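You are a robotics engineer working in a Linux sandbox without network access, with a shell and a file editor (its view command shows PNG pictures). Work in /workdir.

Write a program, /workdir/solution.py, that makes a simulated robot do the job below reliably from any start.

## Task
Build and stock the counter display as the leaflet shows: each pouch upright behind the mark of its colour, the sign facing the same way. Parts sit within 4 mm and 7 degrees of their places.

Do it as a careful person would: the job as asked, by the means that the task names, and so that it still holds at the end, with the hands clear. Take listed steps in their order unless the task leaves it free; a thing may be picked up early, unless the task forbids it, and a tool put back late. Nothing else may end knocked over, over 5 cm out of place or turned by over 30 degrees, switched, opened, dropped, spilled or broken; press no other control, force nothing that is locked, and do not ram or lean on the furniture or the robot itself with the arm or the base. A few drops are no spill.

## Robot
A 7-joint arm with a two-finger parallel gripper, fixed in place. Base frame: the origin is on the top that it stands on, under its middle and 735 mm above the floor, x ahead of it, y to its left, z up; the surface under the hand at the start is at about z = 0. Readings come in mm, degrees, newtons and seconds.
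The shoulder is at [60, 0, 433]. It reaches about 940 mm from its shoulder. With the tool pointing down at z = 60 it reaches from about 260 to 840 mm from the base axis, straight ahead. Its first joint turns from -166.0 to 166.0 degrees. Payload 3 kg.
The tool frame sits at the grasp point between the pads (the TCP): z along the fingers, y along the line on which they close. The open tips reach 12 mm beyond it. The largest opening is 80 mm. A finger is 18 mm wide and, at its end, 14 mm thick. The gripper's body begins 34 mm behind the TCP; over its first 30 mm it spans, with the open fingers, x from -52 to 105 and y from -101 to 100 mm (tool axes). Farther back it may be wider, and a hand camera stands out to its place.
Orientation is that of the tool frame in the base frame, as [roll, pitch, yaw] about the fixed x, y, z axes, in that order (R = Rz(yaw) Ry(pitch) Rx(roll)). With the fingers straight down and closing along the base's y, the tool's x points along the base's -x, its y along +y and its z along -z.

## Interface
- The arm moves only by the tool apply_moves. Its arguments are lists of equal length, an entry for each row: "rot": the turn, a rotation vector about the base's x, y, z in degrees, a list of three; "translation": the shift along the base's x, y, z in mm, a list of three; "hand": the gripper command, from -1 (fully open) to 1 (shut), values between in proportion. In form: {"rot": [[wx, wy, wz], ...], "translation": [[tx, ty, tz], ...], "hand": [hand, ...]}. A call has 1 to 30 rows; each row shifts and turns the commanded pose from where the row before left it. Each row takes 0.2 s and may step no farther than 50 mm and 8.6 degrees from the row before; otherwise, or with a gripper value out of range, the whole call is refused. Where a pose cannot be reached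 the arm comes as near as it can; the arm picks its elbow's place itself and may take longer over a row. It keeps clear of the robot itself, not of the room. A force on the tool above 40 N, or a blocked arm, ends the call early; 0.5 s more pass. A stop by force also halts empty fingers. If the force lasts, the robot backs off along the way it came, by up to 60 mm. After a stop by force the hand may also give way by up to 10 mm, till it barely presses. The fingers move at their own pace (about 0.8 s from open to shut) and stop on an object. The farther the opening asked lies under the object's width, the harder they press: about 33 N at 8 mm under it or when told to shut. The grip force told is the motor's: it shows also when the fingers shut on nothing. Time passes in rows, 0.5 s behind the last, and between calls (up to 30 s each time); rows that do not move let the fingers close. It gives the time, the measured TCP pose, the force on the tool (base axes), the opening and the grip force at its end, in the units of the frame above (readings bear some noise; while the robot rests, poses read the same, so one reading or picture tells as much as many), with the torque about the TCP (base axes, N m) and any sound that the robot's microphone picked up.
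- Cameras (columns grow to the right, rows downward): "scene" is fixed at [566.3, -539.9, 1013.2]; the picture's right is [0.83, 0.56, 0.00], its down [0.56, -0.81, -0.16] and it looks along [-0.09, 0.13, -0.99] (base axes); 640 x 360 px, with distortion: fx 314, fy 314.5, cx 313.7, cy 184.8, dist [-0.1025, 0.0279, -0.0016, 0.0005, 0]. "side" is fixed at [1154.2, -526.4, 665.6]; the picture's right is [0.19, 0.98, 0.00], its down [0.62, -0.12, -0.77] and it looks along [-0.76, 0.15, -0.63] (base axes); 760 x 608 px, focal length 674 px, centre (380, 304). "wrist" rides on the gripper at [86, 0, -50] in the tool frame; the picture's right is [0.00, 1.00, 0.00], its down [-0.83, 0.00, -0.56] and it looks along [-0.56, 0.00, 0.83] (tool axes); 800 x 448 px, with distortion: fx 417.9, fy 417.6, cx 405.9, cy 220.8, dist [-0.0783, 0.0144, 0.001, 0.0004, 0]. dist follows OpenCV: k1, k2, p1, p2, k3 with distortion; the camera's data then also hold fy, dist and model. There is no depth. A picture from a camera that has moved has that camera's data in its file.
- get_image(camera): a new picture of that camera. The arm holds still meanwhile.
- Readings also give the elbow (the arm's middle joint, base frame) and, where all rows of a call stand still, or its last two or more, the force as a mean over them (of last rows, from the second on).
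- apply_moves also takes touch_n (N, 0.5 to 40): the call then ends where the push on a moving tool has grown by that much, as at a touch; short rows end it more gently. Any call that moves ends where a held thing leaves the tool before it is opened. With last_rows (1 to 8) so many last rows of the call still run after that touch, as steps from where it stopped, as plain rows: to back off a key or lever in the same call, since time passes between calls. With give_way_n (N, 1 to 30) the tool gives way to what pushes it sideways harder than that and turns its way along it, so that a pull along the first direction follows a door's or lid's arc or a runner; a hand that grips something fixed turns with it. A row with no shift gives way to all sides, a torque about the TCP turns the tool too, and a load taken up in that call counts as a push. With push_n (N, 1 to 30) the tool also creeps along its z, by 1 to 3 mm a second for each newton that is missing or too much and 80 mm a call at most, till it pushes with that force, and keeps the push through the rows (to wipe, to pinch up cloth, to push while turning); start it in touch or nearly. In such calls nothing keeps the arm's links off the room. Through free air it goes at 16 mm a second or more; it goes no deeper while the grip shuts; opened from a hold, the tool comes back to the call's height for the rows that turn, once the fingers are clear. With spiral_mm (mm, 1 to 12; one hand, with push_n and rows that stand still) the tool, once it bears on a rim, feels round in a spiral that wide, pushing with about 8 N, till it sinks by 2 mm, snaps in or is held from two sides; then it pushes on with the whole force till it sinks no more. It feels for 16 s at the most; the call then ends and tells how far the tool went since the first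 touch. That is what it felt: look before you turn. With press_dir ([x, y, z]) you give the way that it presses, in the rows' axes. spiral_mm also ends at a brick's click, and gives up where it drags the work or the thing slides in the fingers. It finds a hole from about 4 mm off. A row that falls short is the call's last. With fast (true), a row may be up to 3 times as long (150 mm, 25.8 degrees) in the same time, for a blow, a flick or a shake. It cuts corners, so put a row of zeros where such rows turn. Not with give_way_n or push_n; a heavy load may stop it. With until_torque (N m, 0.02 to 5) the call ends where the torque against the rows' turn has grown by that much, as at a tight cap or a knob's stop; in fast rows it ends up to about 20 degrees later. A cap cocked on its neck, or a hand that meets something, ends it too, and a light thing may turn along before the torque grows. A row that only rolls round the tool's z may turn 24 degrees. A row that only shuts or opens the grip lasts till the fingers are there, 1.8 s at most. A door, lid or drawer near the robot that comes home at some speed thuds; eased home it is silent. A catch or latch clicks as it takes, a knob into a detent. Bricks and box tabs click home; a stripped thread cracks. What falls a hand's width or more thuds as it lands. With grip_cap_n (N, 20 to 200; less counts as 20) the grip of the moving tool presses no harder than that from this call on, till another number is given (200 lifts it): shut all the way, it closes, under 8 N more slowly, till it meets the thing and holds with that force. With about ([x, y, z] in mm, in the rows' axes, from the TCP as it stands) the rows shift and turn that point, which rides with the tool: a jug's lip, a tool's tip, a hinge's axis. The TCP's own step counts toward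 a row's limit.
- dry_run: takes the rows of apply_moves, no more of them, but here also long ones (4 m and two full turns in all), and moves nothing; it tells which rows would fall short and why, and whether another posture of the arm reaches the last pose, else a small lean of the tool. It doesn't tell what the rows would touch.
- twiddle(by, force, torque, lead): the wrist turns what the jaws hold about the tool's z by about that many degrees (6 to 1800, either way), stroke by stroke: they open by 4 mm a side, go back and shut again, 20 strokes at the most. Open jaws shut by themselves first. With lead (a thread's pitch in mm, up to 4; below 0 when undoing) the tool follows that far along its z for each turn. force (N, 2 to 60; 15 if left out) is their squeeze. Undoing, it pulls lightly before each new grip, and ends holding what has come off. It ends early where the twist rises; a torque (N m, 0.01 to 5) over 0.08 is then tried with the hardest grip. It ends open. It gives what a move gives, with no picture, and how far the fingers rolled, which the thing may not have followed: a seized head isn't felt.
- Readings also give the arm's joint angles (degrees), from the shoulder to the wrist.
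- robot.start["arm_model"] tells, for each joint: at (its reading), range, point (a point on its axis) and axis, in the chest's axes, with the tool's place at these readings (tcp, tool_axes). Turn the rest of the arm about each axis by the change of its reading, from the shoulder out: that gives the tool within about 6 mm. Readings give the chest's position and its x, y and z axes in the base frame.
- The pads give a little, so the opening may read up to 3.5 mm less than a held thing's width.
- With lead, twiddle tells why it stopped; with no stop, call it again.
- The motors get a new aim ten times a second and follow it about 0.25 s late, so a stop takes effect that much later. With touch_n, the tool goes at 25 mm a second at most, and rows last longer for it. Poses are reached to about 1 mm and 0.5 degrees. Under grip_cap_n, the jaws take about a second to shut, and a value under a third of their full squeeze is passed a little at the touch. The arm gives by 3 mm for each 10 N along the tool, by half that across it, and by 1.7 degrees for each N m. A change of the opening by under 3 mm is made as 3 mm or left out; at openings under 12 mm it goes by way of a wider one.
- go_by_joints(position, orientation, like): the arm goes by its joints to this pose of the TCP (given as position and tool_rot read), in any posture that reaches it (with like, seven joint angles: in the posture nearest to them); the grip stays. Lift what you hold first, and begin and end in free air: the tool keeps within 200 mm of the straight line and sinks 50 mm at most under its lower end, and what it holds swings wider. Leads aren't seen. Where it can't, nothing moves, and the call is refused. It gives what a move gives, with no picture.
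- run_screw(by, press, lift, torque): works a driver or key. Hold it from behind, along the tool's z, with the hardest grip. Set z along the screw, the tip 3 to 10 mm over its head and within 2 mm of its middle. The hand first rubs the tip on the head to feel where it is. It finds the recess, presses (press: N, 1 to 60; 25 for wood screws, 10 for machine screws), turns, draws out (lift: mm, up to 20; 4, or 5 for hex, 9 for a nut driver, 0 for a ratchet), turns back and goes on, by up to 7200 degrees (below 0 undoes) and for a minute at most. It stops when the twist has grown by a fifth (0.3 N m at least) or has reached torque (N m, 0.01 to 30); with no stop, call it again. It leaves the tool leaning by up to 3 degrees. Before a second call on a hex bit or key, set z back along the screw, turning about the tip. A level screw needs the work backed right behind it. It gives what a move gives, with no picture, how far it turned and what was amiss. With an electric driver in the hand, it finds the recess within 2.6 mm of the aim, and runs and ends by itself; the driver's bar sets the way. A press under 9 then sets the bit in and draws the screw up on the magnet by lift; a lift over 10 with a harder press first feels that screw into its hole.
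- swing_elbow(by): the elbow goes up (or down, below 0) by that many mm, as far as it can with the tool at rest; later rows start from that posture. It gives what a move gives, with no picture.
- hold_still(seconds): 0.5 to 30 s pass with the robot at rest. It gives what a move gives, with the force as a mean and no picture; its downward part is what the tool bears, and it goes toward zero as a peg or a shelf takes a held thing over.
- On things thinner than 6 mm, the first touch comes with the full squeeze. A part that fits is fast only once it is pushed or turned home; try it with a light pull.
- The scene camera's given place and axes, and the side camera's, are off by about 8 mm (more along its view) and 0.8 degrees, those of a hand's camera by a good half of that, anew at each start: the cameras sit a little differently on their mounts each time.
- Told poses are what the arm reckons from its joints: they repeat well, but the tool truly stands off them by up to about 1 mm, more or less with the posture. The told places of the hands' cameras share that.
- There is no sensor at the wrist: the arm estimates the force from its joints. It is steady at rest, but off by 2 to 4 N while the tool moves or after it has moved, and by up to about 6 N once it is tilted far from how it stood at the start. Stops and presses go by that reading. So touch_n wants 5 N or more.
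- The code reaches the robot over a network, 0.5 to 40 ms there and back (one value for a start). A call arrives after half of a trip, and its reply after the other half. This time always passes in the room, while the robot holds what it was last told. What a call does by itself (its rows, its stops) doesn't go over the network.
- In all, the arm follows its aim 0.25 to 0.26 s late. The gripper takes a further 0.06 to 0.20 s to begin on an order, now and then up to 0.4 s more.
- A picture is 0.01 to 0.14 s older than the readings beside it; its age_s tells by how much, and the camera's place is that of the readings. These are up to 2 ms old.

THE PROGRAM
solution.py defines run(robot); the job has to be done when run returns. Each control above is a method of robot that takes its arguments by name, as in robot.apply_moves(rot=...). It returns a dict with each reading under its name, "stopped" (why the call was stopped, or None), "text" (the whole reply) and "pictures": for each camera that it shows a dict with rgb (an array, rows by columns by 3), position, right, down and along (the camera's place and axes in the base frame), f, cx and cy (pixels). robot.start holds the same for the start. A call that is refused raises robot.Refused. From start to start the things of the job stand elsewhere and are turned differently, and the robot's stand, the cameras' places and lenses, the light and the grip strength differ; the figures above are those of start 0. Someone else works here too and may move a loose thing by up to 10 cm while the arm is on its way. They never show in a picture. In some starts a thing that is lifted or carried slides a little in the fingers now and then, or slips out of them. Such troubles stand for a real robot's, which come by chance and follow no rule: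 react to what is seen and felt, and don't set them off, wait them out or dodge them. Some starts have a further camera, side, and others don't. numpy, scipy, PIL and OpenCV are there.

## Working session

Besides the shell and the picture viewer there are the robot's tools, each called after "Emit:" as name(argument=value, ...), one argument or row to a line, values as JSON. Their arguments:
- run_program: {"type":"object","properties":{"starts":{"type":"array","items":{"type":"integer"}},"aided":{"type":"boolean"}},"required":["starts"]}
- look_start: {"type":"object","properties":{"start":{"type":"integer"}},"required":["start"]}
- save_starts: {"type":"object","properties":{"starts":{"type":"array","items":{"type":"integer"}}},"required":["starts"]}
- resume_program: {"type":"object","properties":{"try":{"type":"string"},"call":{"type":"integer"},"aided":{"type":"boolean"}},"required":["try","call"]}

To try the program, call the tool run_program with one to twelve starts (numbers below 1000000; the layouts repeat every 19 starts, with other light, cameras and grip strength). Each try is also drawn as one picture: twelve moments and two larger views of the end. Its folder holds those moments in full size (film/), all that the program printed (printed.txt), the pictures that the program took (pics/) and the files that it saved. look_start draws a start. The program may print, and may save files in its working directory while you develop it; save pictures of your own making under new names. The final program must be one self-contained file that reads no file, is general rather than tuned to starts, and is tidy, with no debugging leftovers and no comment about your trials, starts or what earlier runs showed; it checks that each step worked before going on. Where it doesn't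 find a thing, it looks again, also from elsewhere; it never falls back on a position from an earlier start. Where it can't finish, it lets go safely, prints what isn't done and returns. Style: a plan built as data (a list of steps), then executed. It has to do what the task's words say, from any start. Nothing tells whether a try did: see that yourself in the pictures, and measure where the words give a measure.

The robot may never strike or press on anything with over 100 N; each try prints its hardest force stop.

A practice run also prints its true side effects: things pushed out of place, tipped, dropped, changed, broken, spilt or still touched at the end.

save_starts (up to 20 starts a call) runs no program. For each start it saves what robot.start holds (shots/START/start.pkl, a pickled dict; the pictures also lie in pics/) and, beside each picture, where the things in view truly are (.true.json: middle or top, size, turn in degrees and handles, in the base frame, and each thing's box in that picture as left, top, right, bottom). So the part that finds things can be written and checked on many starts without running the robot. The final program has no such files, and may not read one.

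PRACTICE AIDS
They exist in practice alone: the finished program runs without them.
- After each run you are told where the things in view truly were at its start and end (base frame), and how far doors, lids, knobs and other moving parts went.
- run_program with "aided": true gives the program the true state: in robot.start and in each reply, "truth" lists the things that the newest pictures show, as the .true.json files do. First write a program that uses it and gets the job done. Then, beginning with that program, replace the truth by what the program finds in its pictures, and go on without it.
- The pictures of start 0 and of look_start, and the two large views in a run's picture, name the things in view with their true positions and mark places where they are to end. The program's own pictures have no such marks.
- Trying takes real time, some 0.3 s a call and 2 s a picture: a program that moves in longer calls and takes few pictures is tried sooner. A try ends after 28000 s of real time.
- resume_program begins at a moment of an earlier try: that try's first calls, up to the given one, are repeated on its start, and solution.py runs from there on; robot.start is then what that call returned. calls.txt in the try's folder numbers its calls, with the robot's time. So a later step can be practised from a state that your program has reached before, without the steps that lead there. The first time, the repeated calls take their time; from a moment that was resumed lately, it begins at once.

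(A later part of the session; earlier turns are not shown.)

View /tmp/m_side.png

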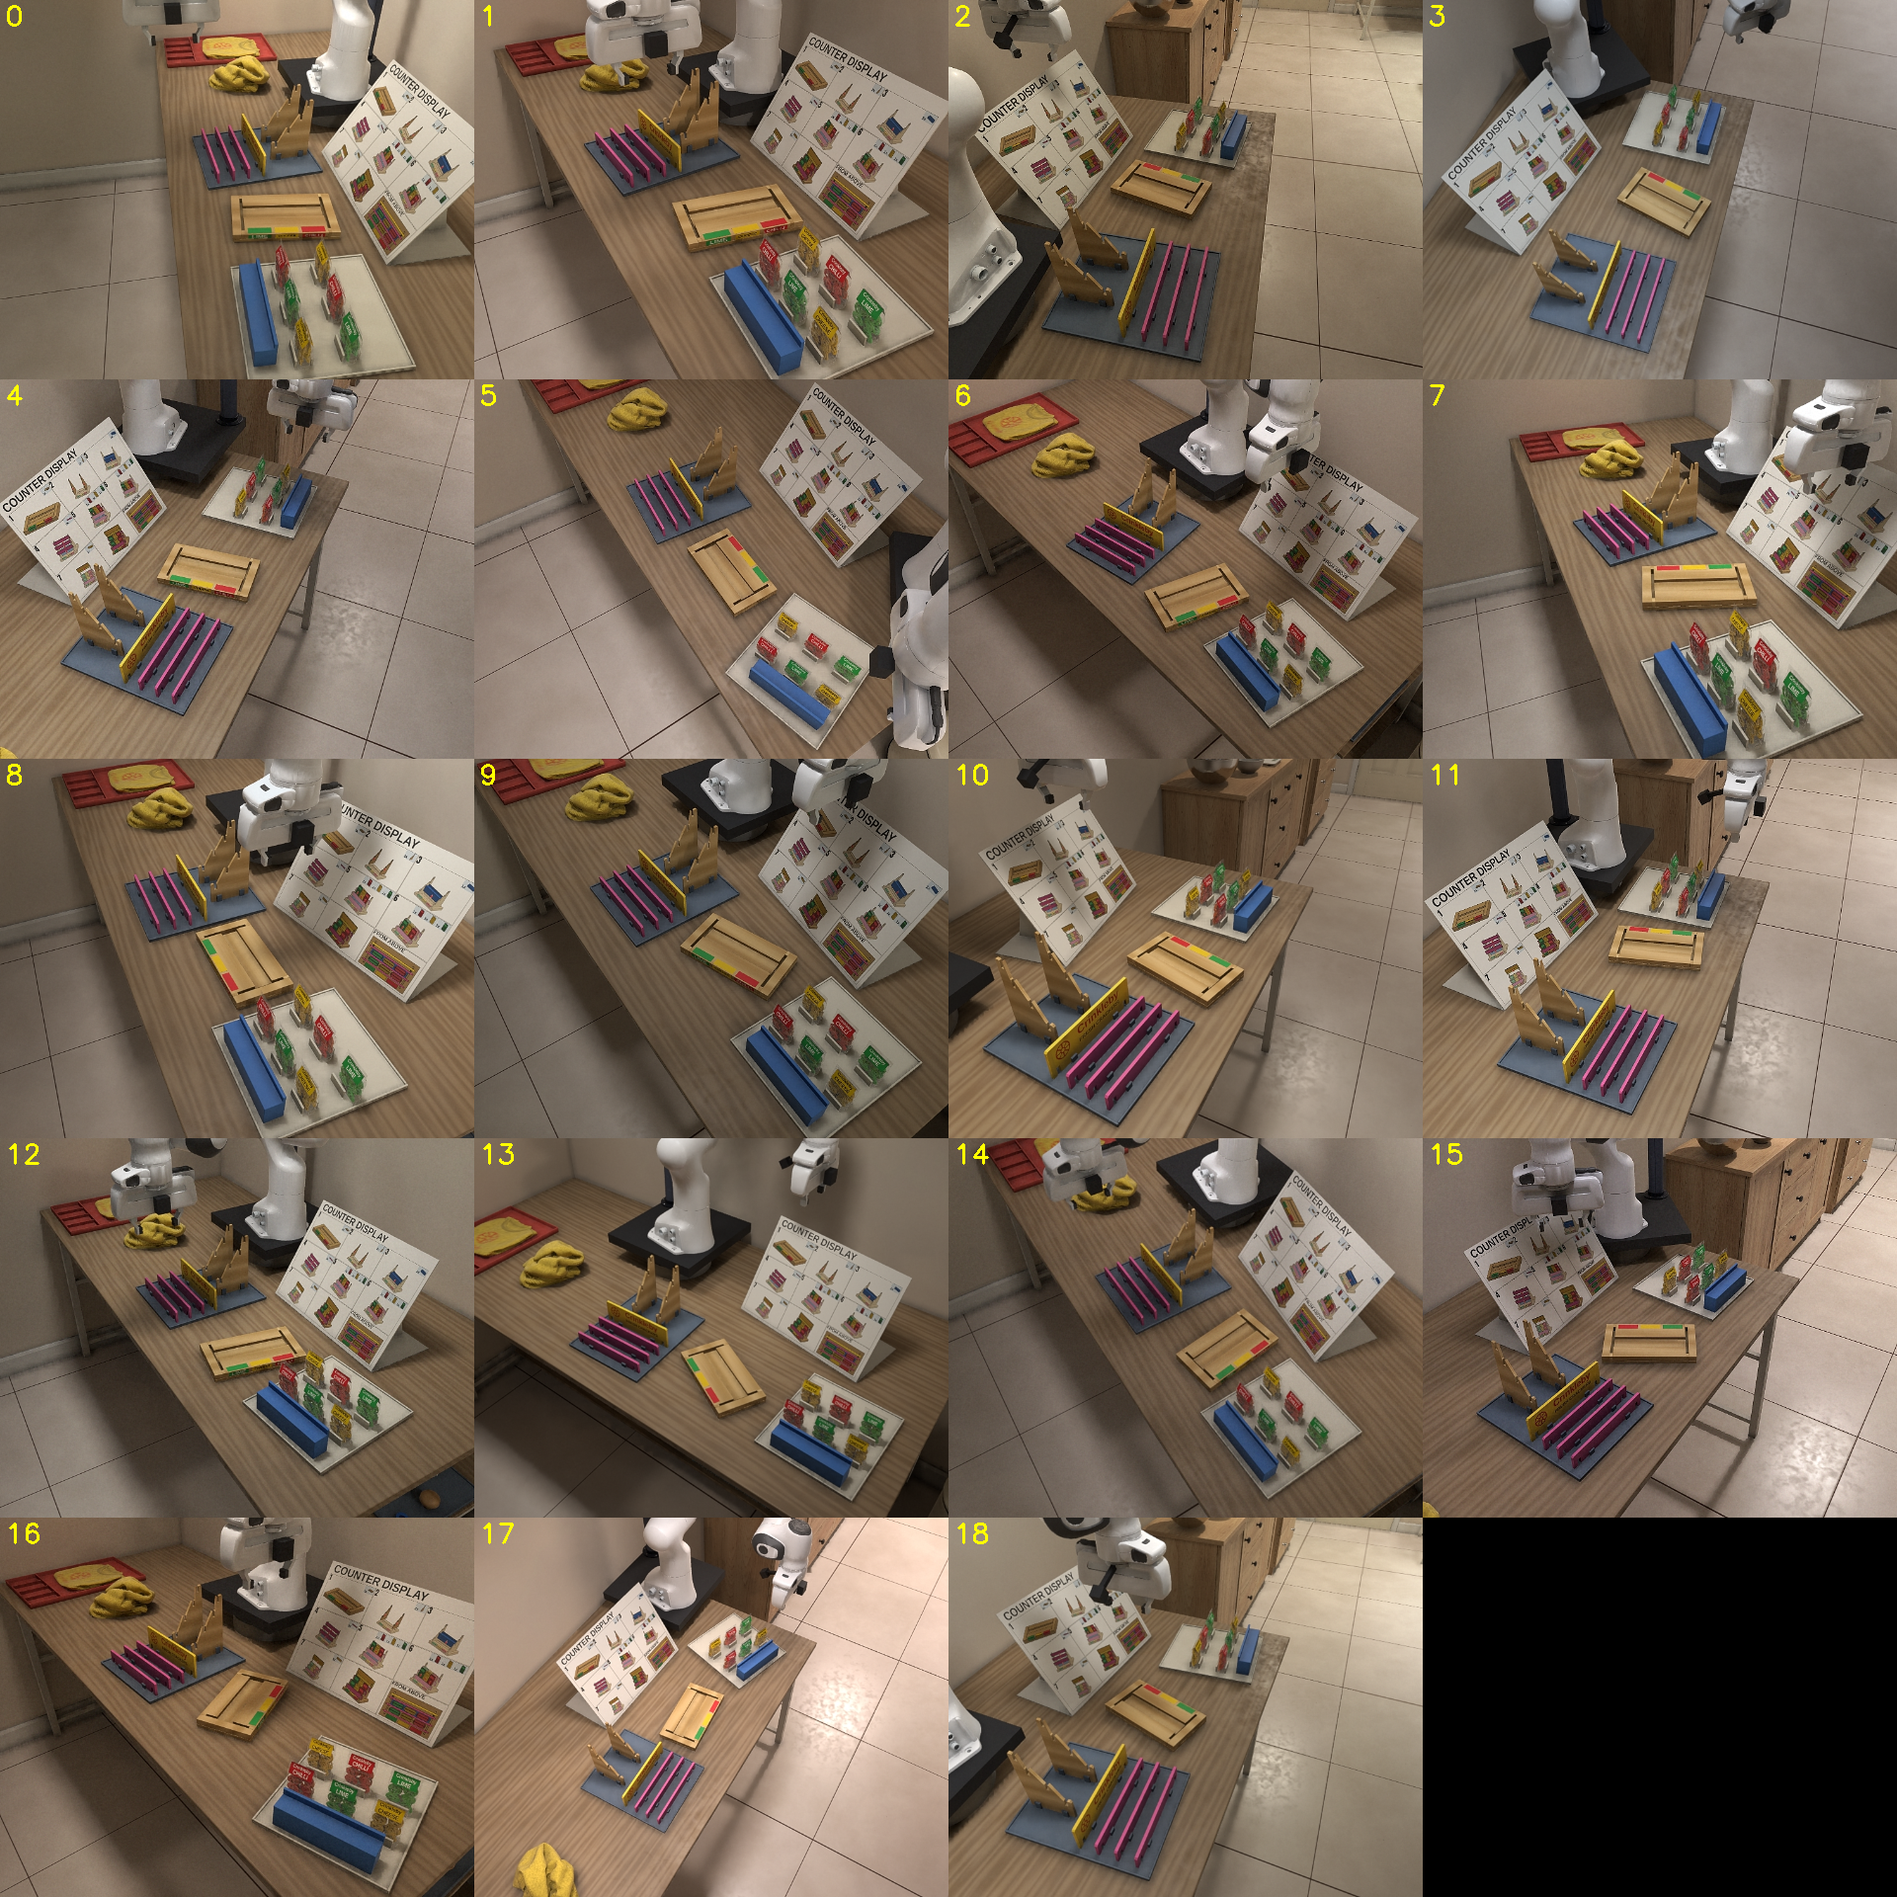

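View /tmp/m_scene.png

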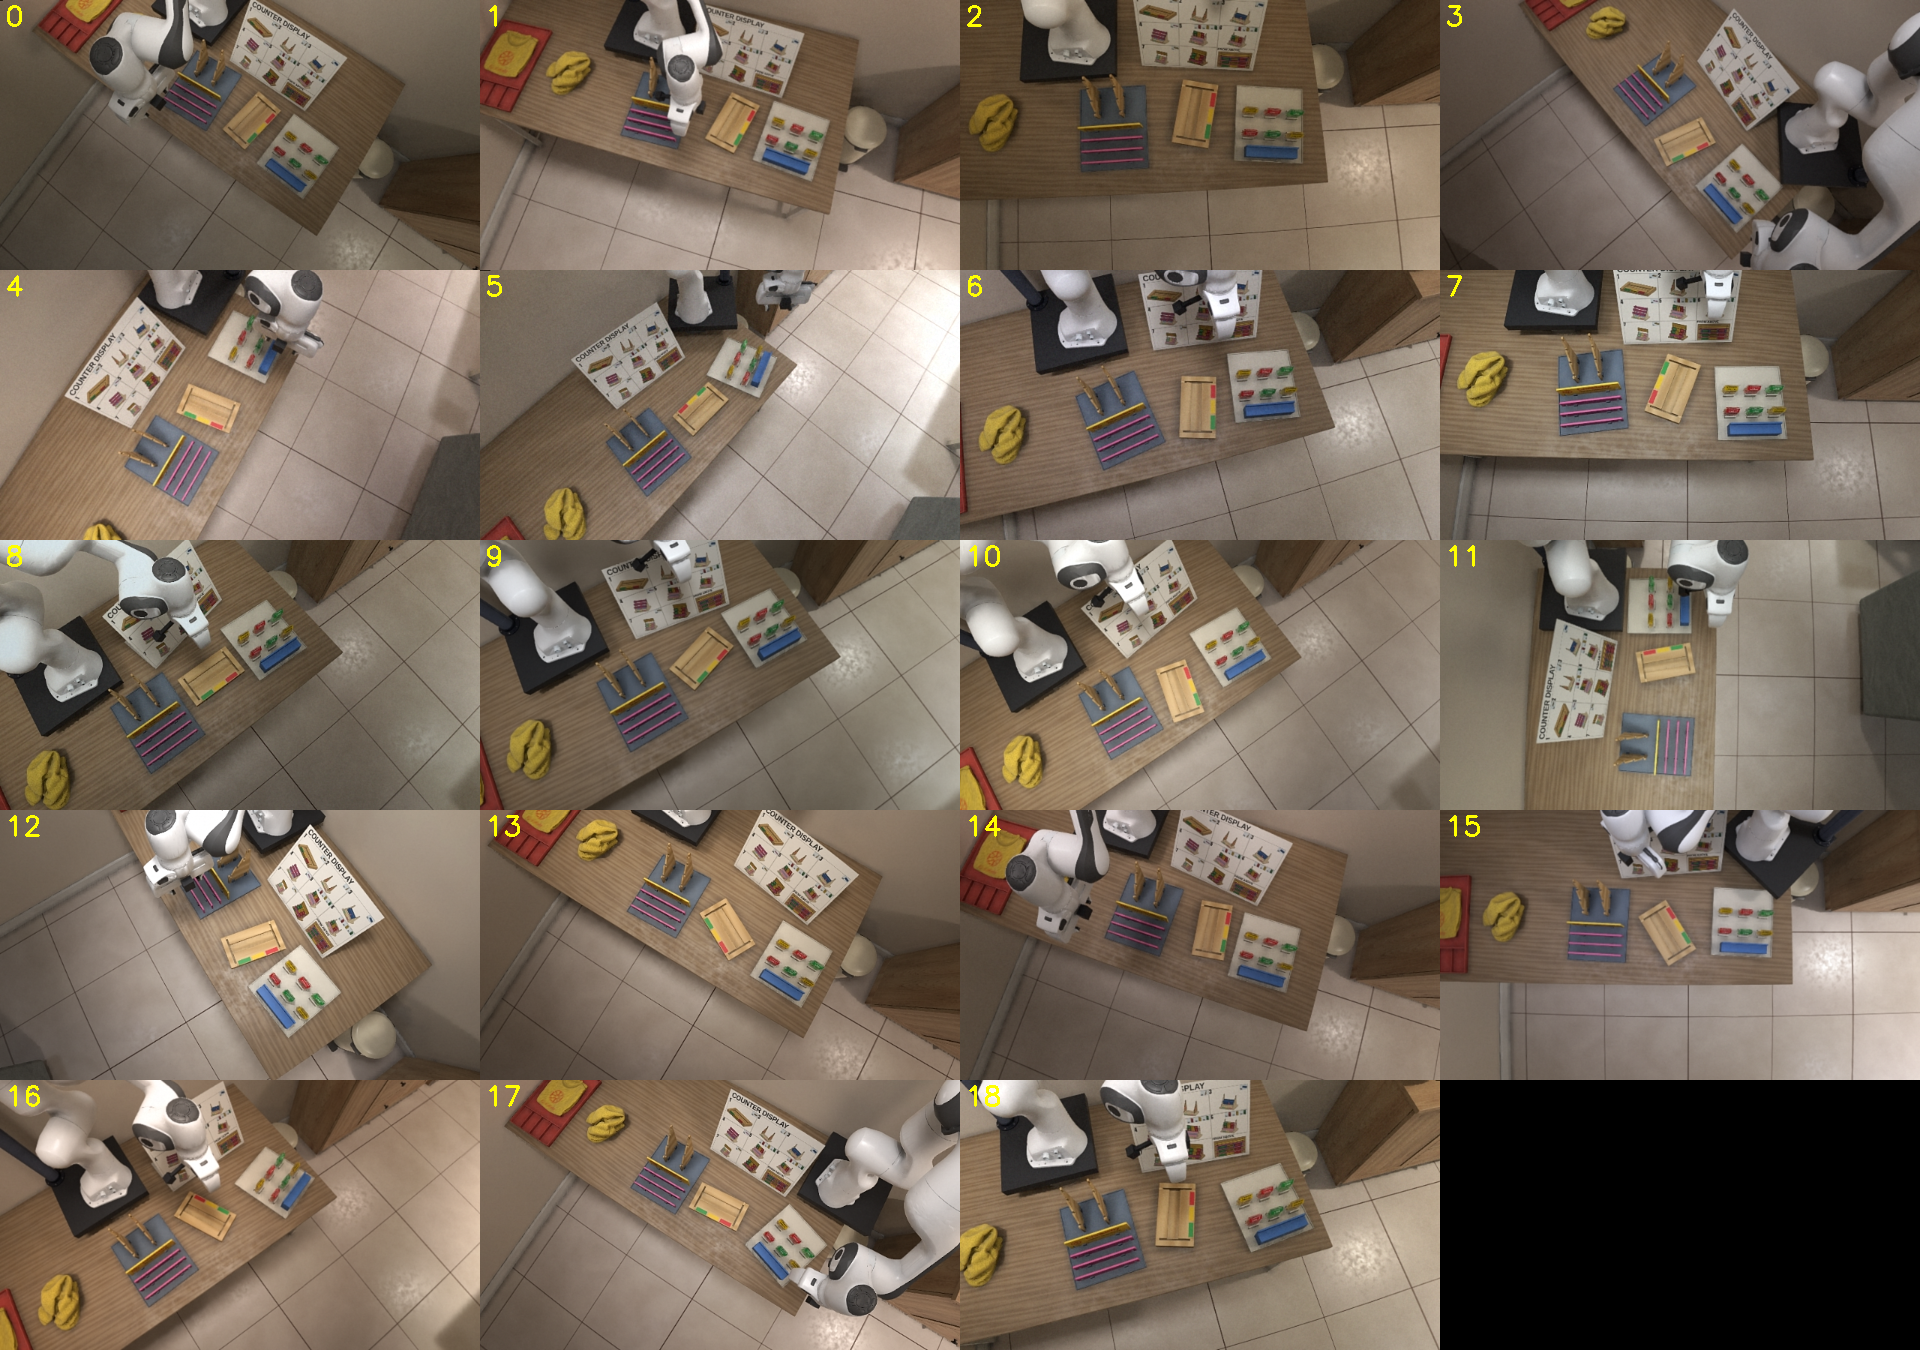

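```bash
mkdir -p /workdir/dev; cd /workdir; cat > dev/explib.py <<'E'
import numpy as np, pickle, time
from scipy.spatial.transform import Rotation as Rot
def Rz(a): return Rot.from_euler('z',a,degrees=True).as_matrix()
def toolR(h,pitch=0):
    # h: heading of the camera; pitch>0 tilts the fingers toward the heading
    return Rz(h)@Rot.from_euler('y',-pitch,degrees=True).as_matrix()@np.diag([-1.,1,-1])
class Arm:
    def __init__(s,robot):
        s.r=robot; s.last=robot.start; s.p=np.array(s.last['position'],float); s.R=Rot.from_euler('xyz',s.last['tool_rot'],degrees=True).as_matrix(); s.hand=-1; s.shots=[]
    def meas(s): return np.array(s.last['position'],float),Rot.from_euler('xyz',s.last['tool_rot'],degrees=True).as_matrix()
    def go(s,p,R=None,step=45,**kw):
        R=s.R if R is None else R
        d=np.array(p,float)-s.p; w=Rot.from_matrix(R@s.R.T).as_rotvec(degrees=True)
        n=int(max(1,np.ceil(np.linalg.norm(d)/step),np.ceil(np.linalg.norm(w)/8)))
        k=n
        while k>0:
            m=min(30,k); k-=m
            s.last=s.r.apply_moves(rot=[(w/n).tolist()]*m,translation=[(d/n).tolist()]*m,hand=[s.hand]*m,**kw)
        s.p=np.array(p,float); s.R=R
        if s.last['stopped']: print('STOP',s.last['stopped']); s.p,s.R=s.meas()
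        return s.last
    def snap(s,name,cam='wrist'):
        o=s.r.get_image(camera=cam); s.last=o if 'position' in o else s.last
        s.shots.append((name,o['pictures'][cam],{k:o.get(k) for k in ('position','tool_rot','opening','joint angles','truth')}))
        pickle.dump(s.shots,open('shots.pkl','wb'))
        print(name,o.get('position'),o.get('tool_rot'),o.get('joint angles'))
    def view(s,name,target,h,dist,pitch=0):
        R=toolR(h,pitch); al=R@np.array([-.5627,0,.8266])
        p=np.array(target,float)-al*dist-R@np.array([86,0,-50.])
        s.go(p,R); s.snap(name)
E
cat dev/explib.py > solution.py; cat >> solution.py <<'E'
def run(robot):
    a=Arm(robot)
    print([m for m in dir(robot) if not m.startswith('_')])
    r=a.go([482,-100,400]); print(r['text']); print(r.keys(), r['pictures'].keys())
    c=np.array([445,7,133.]); Y=Rz(-6); u=Y@np.array([1,0,0.]); v=Y@np.array([0,.589,.808])
    a.go([440,-250,400],toolR(84,20))
    a.view('leaf',c,84,400,20)
    for j,dv in enumerate([75,-10,-90]):
        for i,du in enumerate([-130,0,130][::(1 if j%2==0 else -1)]):
            a.view(f'leaf{j}{du}',c+u*du+v*dv,84,175,20)
    a.go(a.p+[0,0,150]); a.go([420,-300,300],toolR(84,0))
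    b=[418,-267,20]
    a.view('base0',b,77,230,-10)
    a.view('base1',b,-13,230,-20)
    a.view('base2',b,-13,200,0)
    a.go(a.p+[0,0,100])
    a.view('base3',b,-103,260,0)
    a.view('base4',b,-193+30,230,0)
    print(robot.dry_run(rot=[[0,0,0]],translation=[[600,0,0]],hand=[-1]))
E
```

```text
(no output)
```

Emit:
run_program(
  starts=[2],
  aided=true,
)

```text
start 2: the program ran to its end; ended at 37 s after 36 calls; force stops 0; side effects: pressed on wally+ with the arm or base; picture: runs/003_start2/film.png
truly, at the start (base frame, mm): display base middle [418.0, -267.0, 12.0], turned 77.0 degrees; display side middle [63.0, -213.0, 90.0], turned 1.0 degrees; display side middle [153.0, -212.0, 90.0], turned 1.0 degrees; blue step block middle [675.0, -425.0, 37.0], turned -6.0 degrees; pink rail middle [115.0, -426.0, 24.0], turned 1.0 degrees; pink rail middle [115.0, -386.0, 24.0], turned 1.0 degrees; pink rail middle [115.0, -346.0, 24.0], turned 1.0 degrees; yellow sign board middle [114.0, -306.0, 40.0], turned 1.0 degrees; chilli pouch middle [602.0, -354.0, 52.0], turned -6.0 degrees; lime pouch middle [682.0, -363.0, 52.0], turned -6.0 degrees; cheese pouch middle [761.0, -371.0, 52.0], turned -6.0 degrees; cheese pouch middle [611.0, -275.0, 52.0], turned -6.0 degrees; chilli pouch middle [690.0, -283.0, 52.0], turned -6.0 degrees; lime pouch middle [770.0, -292.0, 52.0], turned -6.0 degrees; counter display leaflet middle [445.0, 7.0, 133.0], turned -6.0 degrees
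truly, at the end (base frame, mm): display base middle [418.0, -267.0, 12.0], turned 77.0 degrees; display side middle [63.0, -213.0, 90.0], turned 1.0 degrees; display side middle [153.0, -212.0, 90.0], turned 1.0 degrees; blue step block middle [675.0, -425.0, 37.0], turned -6.0 degrees; pink rail middle [115.0, -426.0, 24.0], turned 1.0 degrees; pink rail middle [115.0, -386.0, 24.0], turned 1.0 degrees; pink rail middle [115.0, -346.0, 24.0], turned 1.0 degrees; yellow sign board middle [114.0, -306.0, 40.0], turned 1.0 degrees; chilli pouch middle [602.0, -354.0, 52.0], turned -6.0 degrees; lime pouch middle [682.0, -363.0, 52.0], turned -6.0 degrees; cheese pouch middle [761.0, -371.0, 52.0], turned -6.0 degrees; cheese pouch middle [611.0, -275.0, 52.0], turned -6.0 degrees; chilli pouch middle [690.0, -283.0, 52.0], turned -6.0 degrees; lime pouch middle [770.0, -292.0, 52.0], turned -6.0 degrees; counter display leaflet middle [445.0, 7.0, 133.0], turned -6.0 degrees; pouch tray middle [687.0, -318.0, 13.0], turned -6.0 degrees
; short by 277.0 mm and 1.0 degrees; no clear posture reaches the last pose from here)', 'would fall short': 'row 1 (row 1: joint 1, 7 at its end (1 is at the shoulder); short by 277.0 mm and 1.0 degrees; no clear posture reaches the last pose from here)', 'truth': [{'name': 'display base', 'centre': [418.0, -267.0, 12.0], 'size': [236.0, 132.0, 24.0], 'yaw': 77.0, 'tilt': 0, 'foot_top_z': [0.0, 24.0]}, {'name': 'display side', 'centre': [63.0, -213.0, 90.0], 'size': [6.0, 106.0, 168.0], 'yaw': 1.0, 'tilt': 0, 'foot_top_z': [6.0, 174.0]}, {'name': 'display side', 'centre': [153.0, -212.0, 90.0], 'size': [6.0, 106.0, 168.0], 'yaw': 1.0, 'tilt': 0, 'foot_top_z': [6.0, 174.0]}, {'name': 'blue step block', 'centre': [675.0, -425.0, 37.0], 'size':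 [181.0, 38.0, 62.0], 'yaw': -6.0, 'tilt': 0, 'foot_top_z': [6.0, 68.0]}, {'name': 'pink rail', 'centre': [115.0, -426.0, 24.0], 'size': [220.0, 6.0, 36.0], 'yaw': 1.0, 'tilt': 0, 'foot_top_z': [6.0, 42.0]}, {'name': 'pink rail', 'centre': [115.0, -386.0, 24.0], 'size': [220.0, 6.0, 36.0], 'yaw': 1.0, 'tilt': 0, 'foot_top_z': [6.0, 42.0]}, {'name': 'pink rail', 'centre': [115.0, -346.0, 24.0], 'size': [220.0, 6.0, 36.0], 'yaw': 1.0, 'tilt': 0, 'foot_top_z': [6.0, 42.0]}, {'name': 'yellow sign board', 'centre': [114.0, -306.0, 40.0], 'size': [220.0, 6.0, 68.0], 'yaw': 1.0, 'tilt': 0, 'foot_top_z': [6.0, 74.0]}, {'name': 'chilli pouch', 'centre': [602.0, -354.0, 52.0], 'size': [55.0, 21.0, 92.0], 'yaw': -6.0, 'tilt': 0, 'foot_top_z': [6.0, 98.0]}, {'name': 'lime pouch', 'centre': [682.0, -363.0, 52.0], 'size': [55.0, 21.0, 92.0], 'yaw': -6.0, 'tilt': 0, 'foot_top_z': [6.0, 98.0]}, {'name': 'cheese pouch', 'centre': [761.0, -371.0, 52.0], 'size': [55.0, 21.0, 92.0], 'yaw': -6.0, 'tilt': 0, 'foot_top_z': [6.0, 98.0]}, {'name': 'cheese pouch', 'centre': [611.0, -275.0, 52.0], 'size': [55.0, 21.0, 92.0], 'yaw': -6.0, 'tilt': 0, 'foot_top_z': [6.0, 98.0]}, {'name': 'chilli pouch', 'centre': [690.0, -283.0, 52.0], 'size': [55.0, 21.0, 92.0], 'yaw': -6.0, 'tilt': 0, 'foot_top_z': [6.0, 98.0]}, {'name': 'lime pouch', 'centre': [770.0, -292.0, 52.0], 'size': [55.0, 21.0, 92.0], 'yaw': -6.0, 'tilt': 0, 'foot_top_z': [6.0, 98.0]}, {'name': 'counter display leaflet', 'centre': [445.0, 7.0, 133.0], 'size': [420.0, 193.0, 265.0], 'yaw': -6.0, 'tilt': 0, 'foot_top_z': [0.0, 265.0]}, {'name': 'pouch tray', 'centre': [687.0, -318.0, 13.0], 'size': [250.0, 280.0, 26.0], 'yaw': -6.0, 'tilt': 0, 'foot_top_z': [0.0, 26.0]}], 'pictures': {}}
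```

```bash
cd /workdir/runs/003_start2; ls . film pics | head -80; cut -c1-400 printed.txt; cut -c1-200 calls.txt
```

```text
.:
calls.txt
film
film.png
pics
printed.txt
shots.pkl
solution.py

film:
00_0s.png
01_5s.png
02_5s.png
03_11s.png
04_16s.png
05_16s.png
06_22s.png
07_22s.png
08_29s.png
09_35s.png
10_35s.png
11_37s.png

pics:
000_scene.json
000_scene.png
000_side.json
000_side.png
000_wrist.json
000_wrist.png
005_wrist.json
005_wrist.png
008_wrist.json
008_wrist.png
010_wrist.json
010_wrist.png
012_wrist.json
012_wrist.png
014_wrist.json
014_wrist.png
017_wrist.json
017_wrist.png
019_wrist.json
019_wrist.png
021_wrist.json
021_wrist.png
023_wrist.json
023_wrist.png
026_wrist.json
026_wrist.png
030_wrist.json
030_wrist.png
033_wrist.json
033_wrist.png
035_wrist.json
035_wrist.png
039_wrist.json
039_wrist.png
041_wrist.json
041_wrist.png
['Refused', 'start']
time: 1.5
position: [482.2, -100.3, 400.5]
tool_rot: [-180.0, 0.0, -180.0]
wrist_force: [-2.6, 0.3, -1.7]
torque: [-0.02, -0.29, 0.01]
opening: 80.0
grip_force: 0.2
joint angles: [-4.0, -17.7, -9.0, 142.3, -3.3, 55.3, -10.8]
elbow: [41.0, -11.8, 759.0]
joints allow a turn about the tool's z of: [140.0, -240.0]
chest position: [0.2, 0.0, 433.0]
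chest axes: [[1.0, -0.0001, 0.0], [0.0001, 1.0, 0.0], [0.0, 0.0, 1.0]]
dict_keys(['stopped', 'text', 'time', 'position', 'tool_rot', 'wrist_force', 'torque', 'opening', 'grip_force', 'joint angles', 'elbow', "joints allow a turn about the tool's z of", 'chest position', 'chest axes', 'truth', 'pictures']) dict_keys([])
leaf None None None
STOP stopped in row 7: the arm was blocked (upper arm on something outside); the commanded pose is now the measured one
leaf0-130 None None None
leaf00 None None None
leaf0130 None None None
leaf1130 None None None
leaf10 None None None
STOP stopped in row 3: the arm was blocked; the commanded pose is now the measured one
leaf1-130 None None None
leaf2-130 None None None
leaf20 None None None
leaf2130 None None None
base0 None None None
base1 None None None
base2 None None None
base3 None None None
base4 None None None
{'stopped': None, 'text': 'would fall short: row 1 (row 1: joint 1, 7 at its end (1 is at the shoulder); short by 277.0 mm and 1.0 degrees; no clear posture reaches the last pose from here)', 'would fall short': 'row 1 (row 1: joint 1, 7 at its end (1 is at the shoulder); short by 277.0 mm and 1.0 degrees; no clear posture reaches the last pose from here)', 'truth': [{'name': 'display base', 'cent
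1 1.5 s apply_moves
2 4.3 s apply_moves
3 5.2 s apply_moves
4 5.2 s get_image
5 10.7 s apply_moves
6 10.7 s get_image
7 11.9 s apply_moves
8 11.9 s get_image
9 13.3 s apply_moves
10 13.4 s get_image
11 14.3 s apply_moves
12 14.4 s get_image
13 15.8 s apply_moves
14 15.8 s get_image
15 18.3 s apply_moves
16 18.3 s get_image
17 19.5 s apply_moves
18 19.5 s get_image
19 20.7 s apply_moves
20 20.7 s get_image
21 21.9 s apply_moves
22 21.9 s get_image
23 23.3 s apply_moves
24 25.0 s apply_moves
25 26.4 s apply_moves
26 26.4 s get_image
27 29.4 s apply_moves
28 29.4 s get_image
29 30.6 s apply_moves
30 30.6 s get_image
31 31.8 s apply_moves
32 34.7 s apply_moves
33 34.8 s get_image
34 36.9 s apply_moves
35 37.0 s get_image
36 37.0 s dry_run
```

View /workdir/runs/003_start2/film.png

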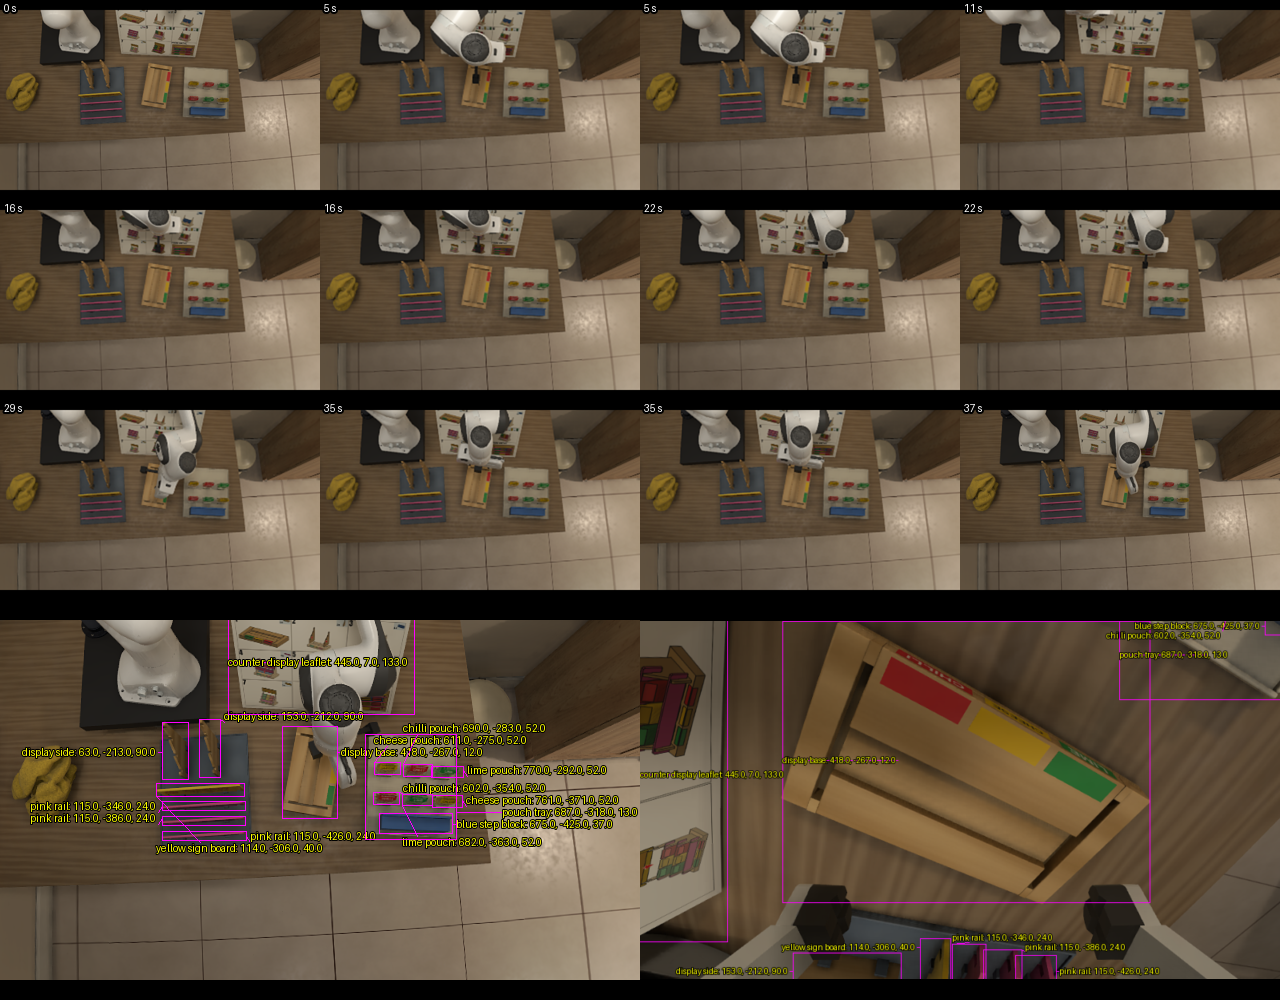

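```bash
cd /workdir; cat > dev/show.py <<'E'
import sys,pickle,cv2,numpy as np
def load(d): return pickle.load(open(d+'/shots.pkl','rb'))
def mont(ims,cols,out,scale=1):
    ims=[cv2.resize(i,None,fx=scale,fy=scale,interpolation=cv2.INTER_CUBIC if scale>1 else cv2.INTER_AREA) for i in ims]
    h=max(i.shape[0] for i in ims); w=max(i.shape[1] for i in ims)
    ims=[cv2.copyMakeBorder(i,0,h-i.shape[0],0,w-i.shape[1],0) for i in ims]
    while len(ims)%cols: ims.append(ims[0]*0)
    cv2.imwrite(out,np.vstack([np.hstack(ims[r:r+cols]) for r in range(0,len(ims),cols)]))
if __name__=='__main__':
    S=load(sys.argv[1]); names=sys.argv[4:]
    D={n:p for n,p,_ in S}
    ims=[]
    for n in names:
        im=np.ascontiguousarray(D[n]['rgb'][::-1,::-1,::-1]); im=np.clip(im*1.3,0,255).astype(np.uint8); cv2.putText(im,n,(5,20),0,.6,(0,255,255),1); ims.append(im)
    mont(ims,int(sys.argv[2]),'/tmp/v.png',float(sys.argv[3]))
E
python3 dev/show.py runs/003_start2 2 1 leaf leaf0-130 leaf00 leaf0130 leaf1-130 leaf10 leaf1130 leaf2-130 leaf20 leaf2130
```

```text
(no output)
```

View /tmp/v.png

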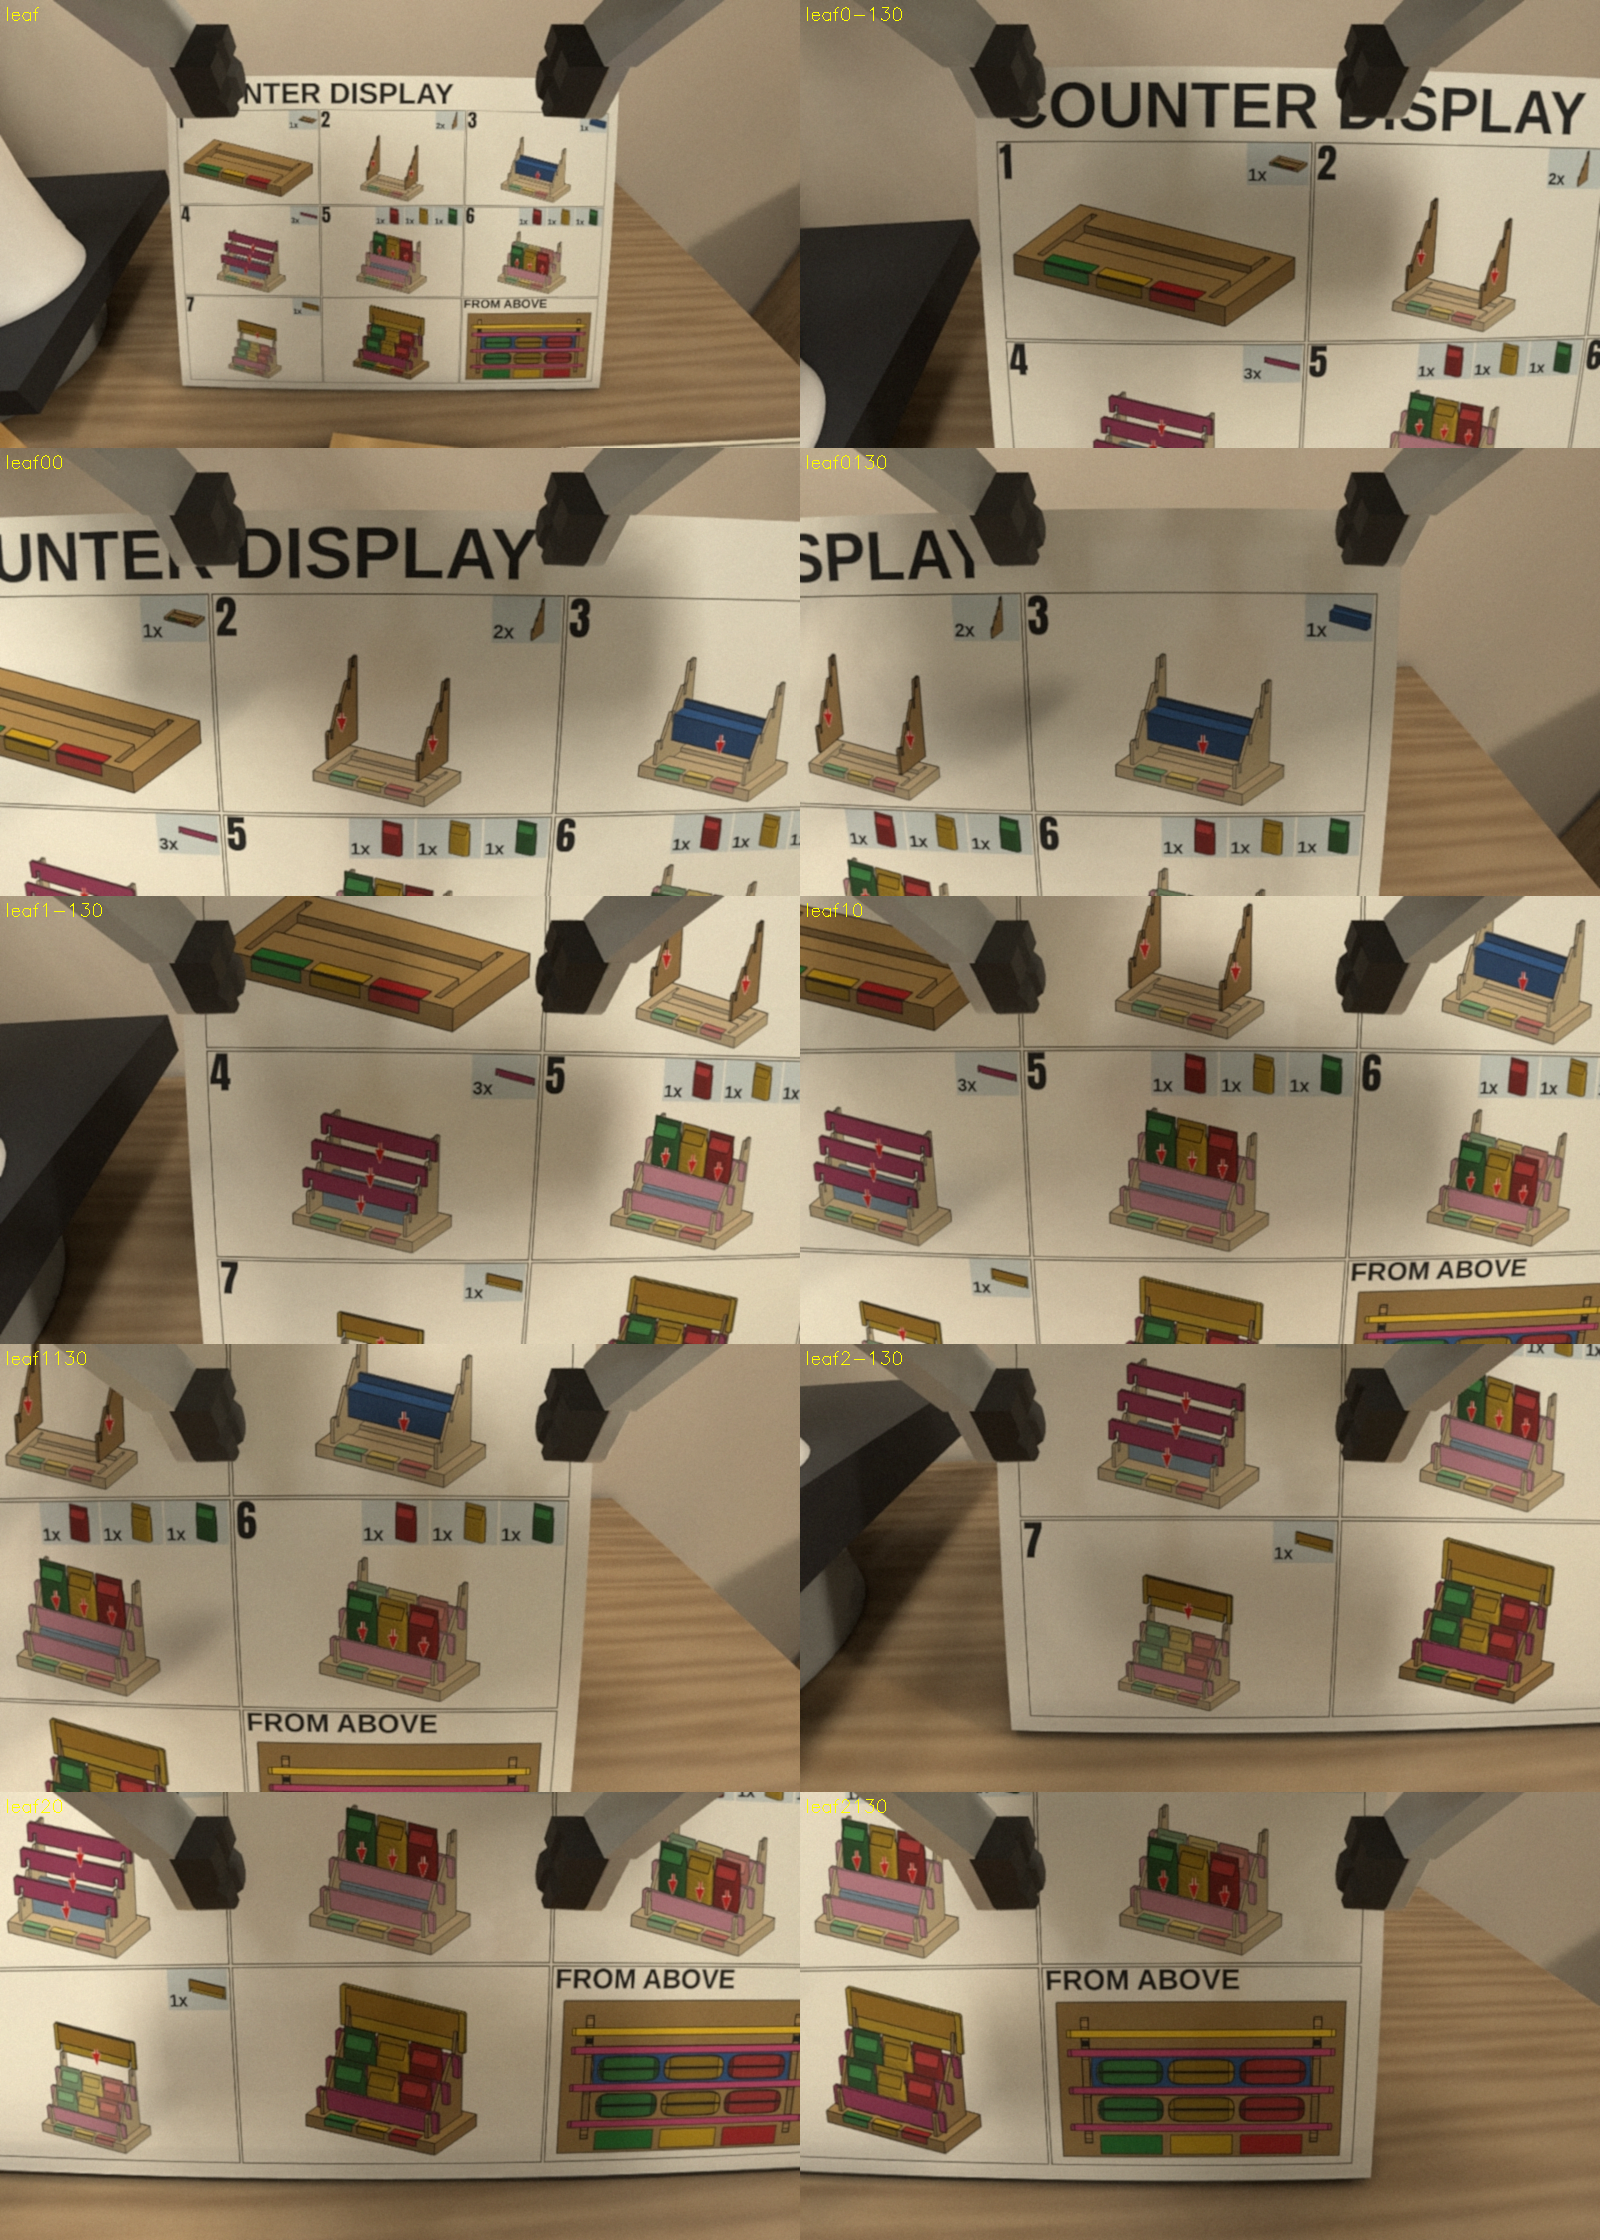

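```bash
cd /workdir; cat > dev/geo.py <<'E'
import numpy as np, cv2
from scipy.spatial.transform import Rotation as Rot
def Rz(a): return Rot.from_euler('z',a,degrees=True).as_matrix()
def proj(p,X):
    R=np.array([p['right'],p['down'],p['along']]); c=(np.asarray(X,float)-p['position'])@R.T
    x=c[...,0]/c[...,2]; y=c[...,1]/c[...,2]
    k1,k2,p1,p2,k3=p.get('dist',[0]*5); r=x*x+y*y; g=1+r*(k1+r*(k2+r*k3))
    return np.stack([p['cx']+p['f']*(x*g+2*p1*x*y+p2*(r+2*x*x)),p['cy']+p.get('fy',p['f'])*(y*g+p1*(r+2*y*y)+2*p2*x*y)],-1)
def rect(p,o,u,v,ur,vr,s,grid=10,gain=1.3):
    U=np.arange(ur[0],ur[1],1/s); V=np.arange(vr[1],vr[0],-1/s)
    X=np.array(o)+U[None,:,None]*np.array(u)+V[:,None,None]*np.array(v)
    m=proj(p,X).astype(np.float32)
    im=cv2.remap(np.ascontiguousarray(p['rgb'][...,::-1]),m[...,0],m[...,1],cv2.INTER_CUBIC)
    im=np.clip(im*gain,0,255).astype(np.uint8)
    if grid:
        o2=im.copy()
        for a in range(int(np.ceil(ur[0]/grid)*grid),int(ur[1]),grid):
            x=int(round((a-ur[0])*s)); cv2.line(o2,(x,0),(x,im.shape[0]),(255,255,0),1)
        for a in range(int(np.ceil(vr[0]/grid)*grid),int(vr[1]),grid):
            y=int(round((vr[1]-a)*s)); cv2.line(o2,(0,y),(im.shape[1],y),(255,255,0),1)
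        im=cv2.addWeighted(im,.75,o2,.25,0)
        for a in range(int(np.ceil(ur[0]/20)*20),int(ur[1]),20): cv2.putText(im,str(a),(int((a-ur[0])*s),12),0,.4,(0,255,255),1)
        for a in range(int(np.ceil(vr[0]/20)*20),int(vr[1]),20): cv2.putText(im,str(a),(0,int((vr[1]-a)*s)),0,.4,(0,255,255),1)
    return im
E
cat > /tmp/a.py <<'E'
import sys; sys.path.insert(0,'dev')
from geo import *; from show import *
D={n:p for n,p,_ in load('runs/003_start2')}
im=np.ascontiguousarray(D['leaf2130']['rgb'][::-1,::-1,::-1])
src=np.float32([[256,210],[546,209],[538,365],[264,364]])
s=4
H=cv2.getPerspectiveTransform(src,np.float32([[0,0],[236,0],[236,132],[0,132]])*s+20)
a=cv2.warpPerspective(im,H,(236*s+40,132*s+40),flags=cv2.INTER_CUBIC); a=np.clip(a*1.5,0,255).astype(np.uint8)
for x in range(-110,120,10): cv2.line(a,(20+(x+118)*s,0),(20+(x+118)*s,15),(0,0,255),1)
for y in range(-60,70,10): cv2.line(a,(0,20+(66-y)*s),(15,20+(66-y)*s),(0,0,255),1); cv2.putText(a,str(y),(18,24+(66-y)*s),0,.4,(0,255,255))
Y=Rz(77)
ims=[a]+[rect(D[n],[418,-267,24],Y[:,0],Y[:,1],(-123,123),(-71,71),4) for n in ['base1','base2','base0']]
mont(ims,2,'/tmp/v.png')
E
python3 /tmp/a.py
```

```text
(no output)
```

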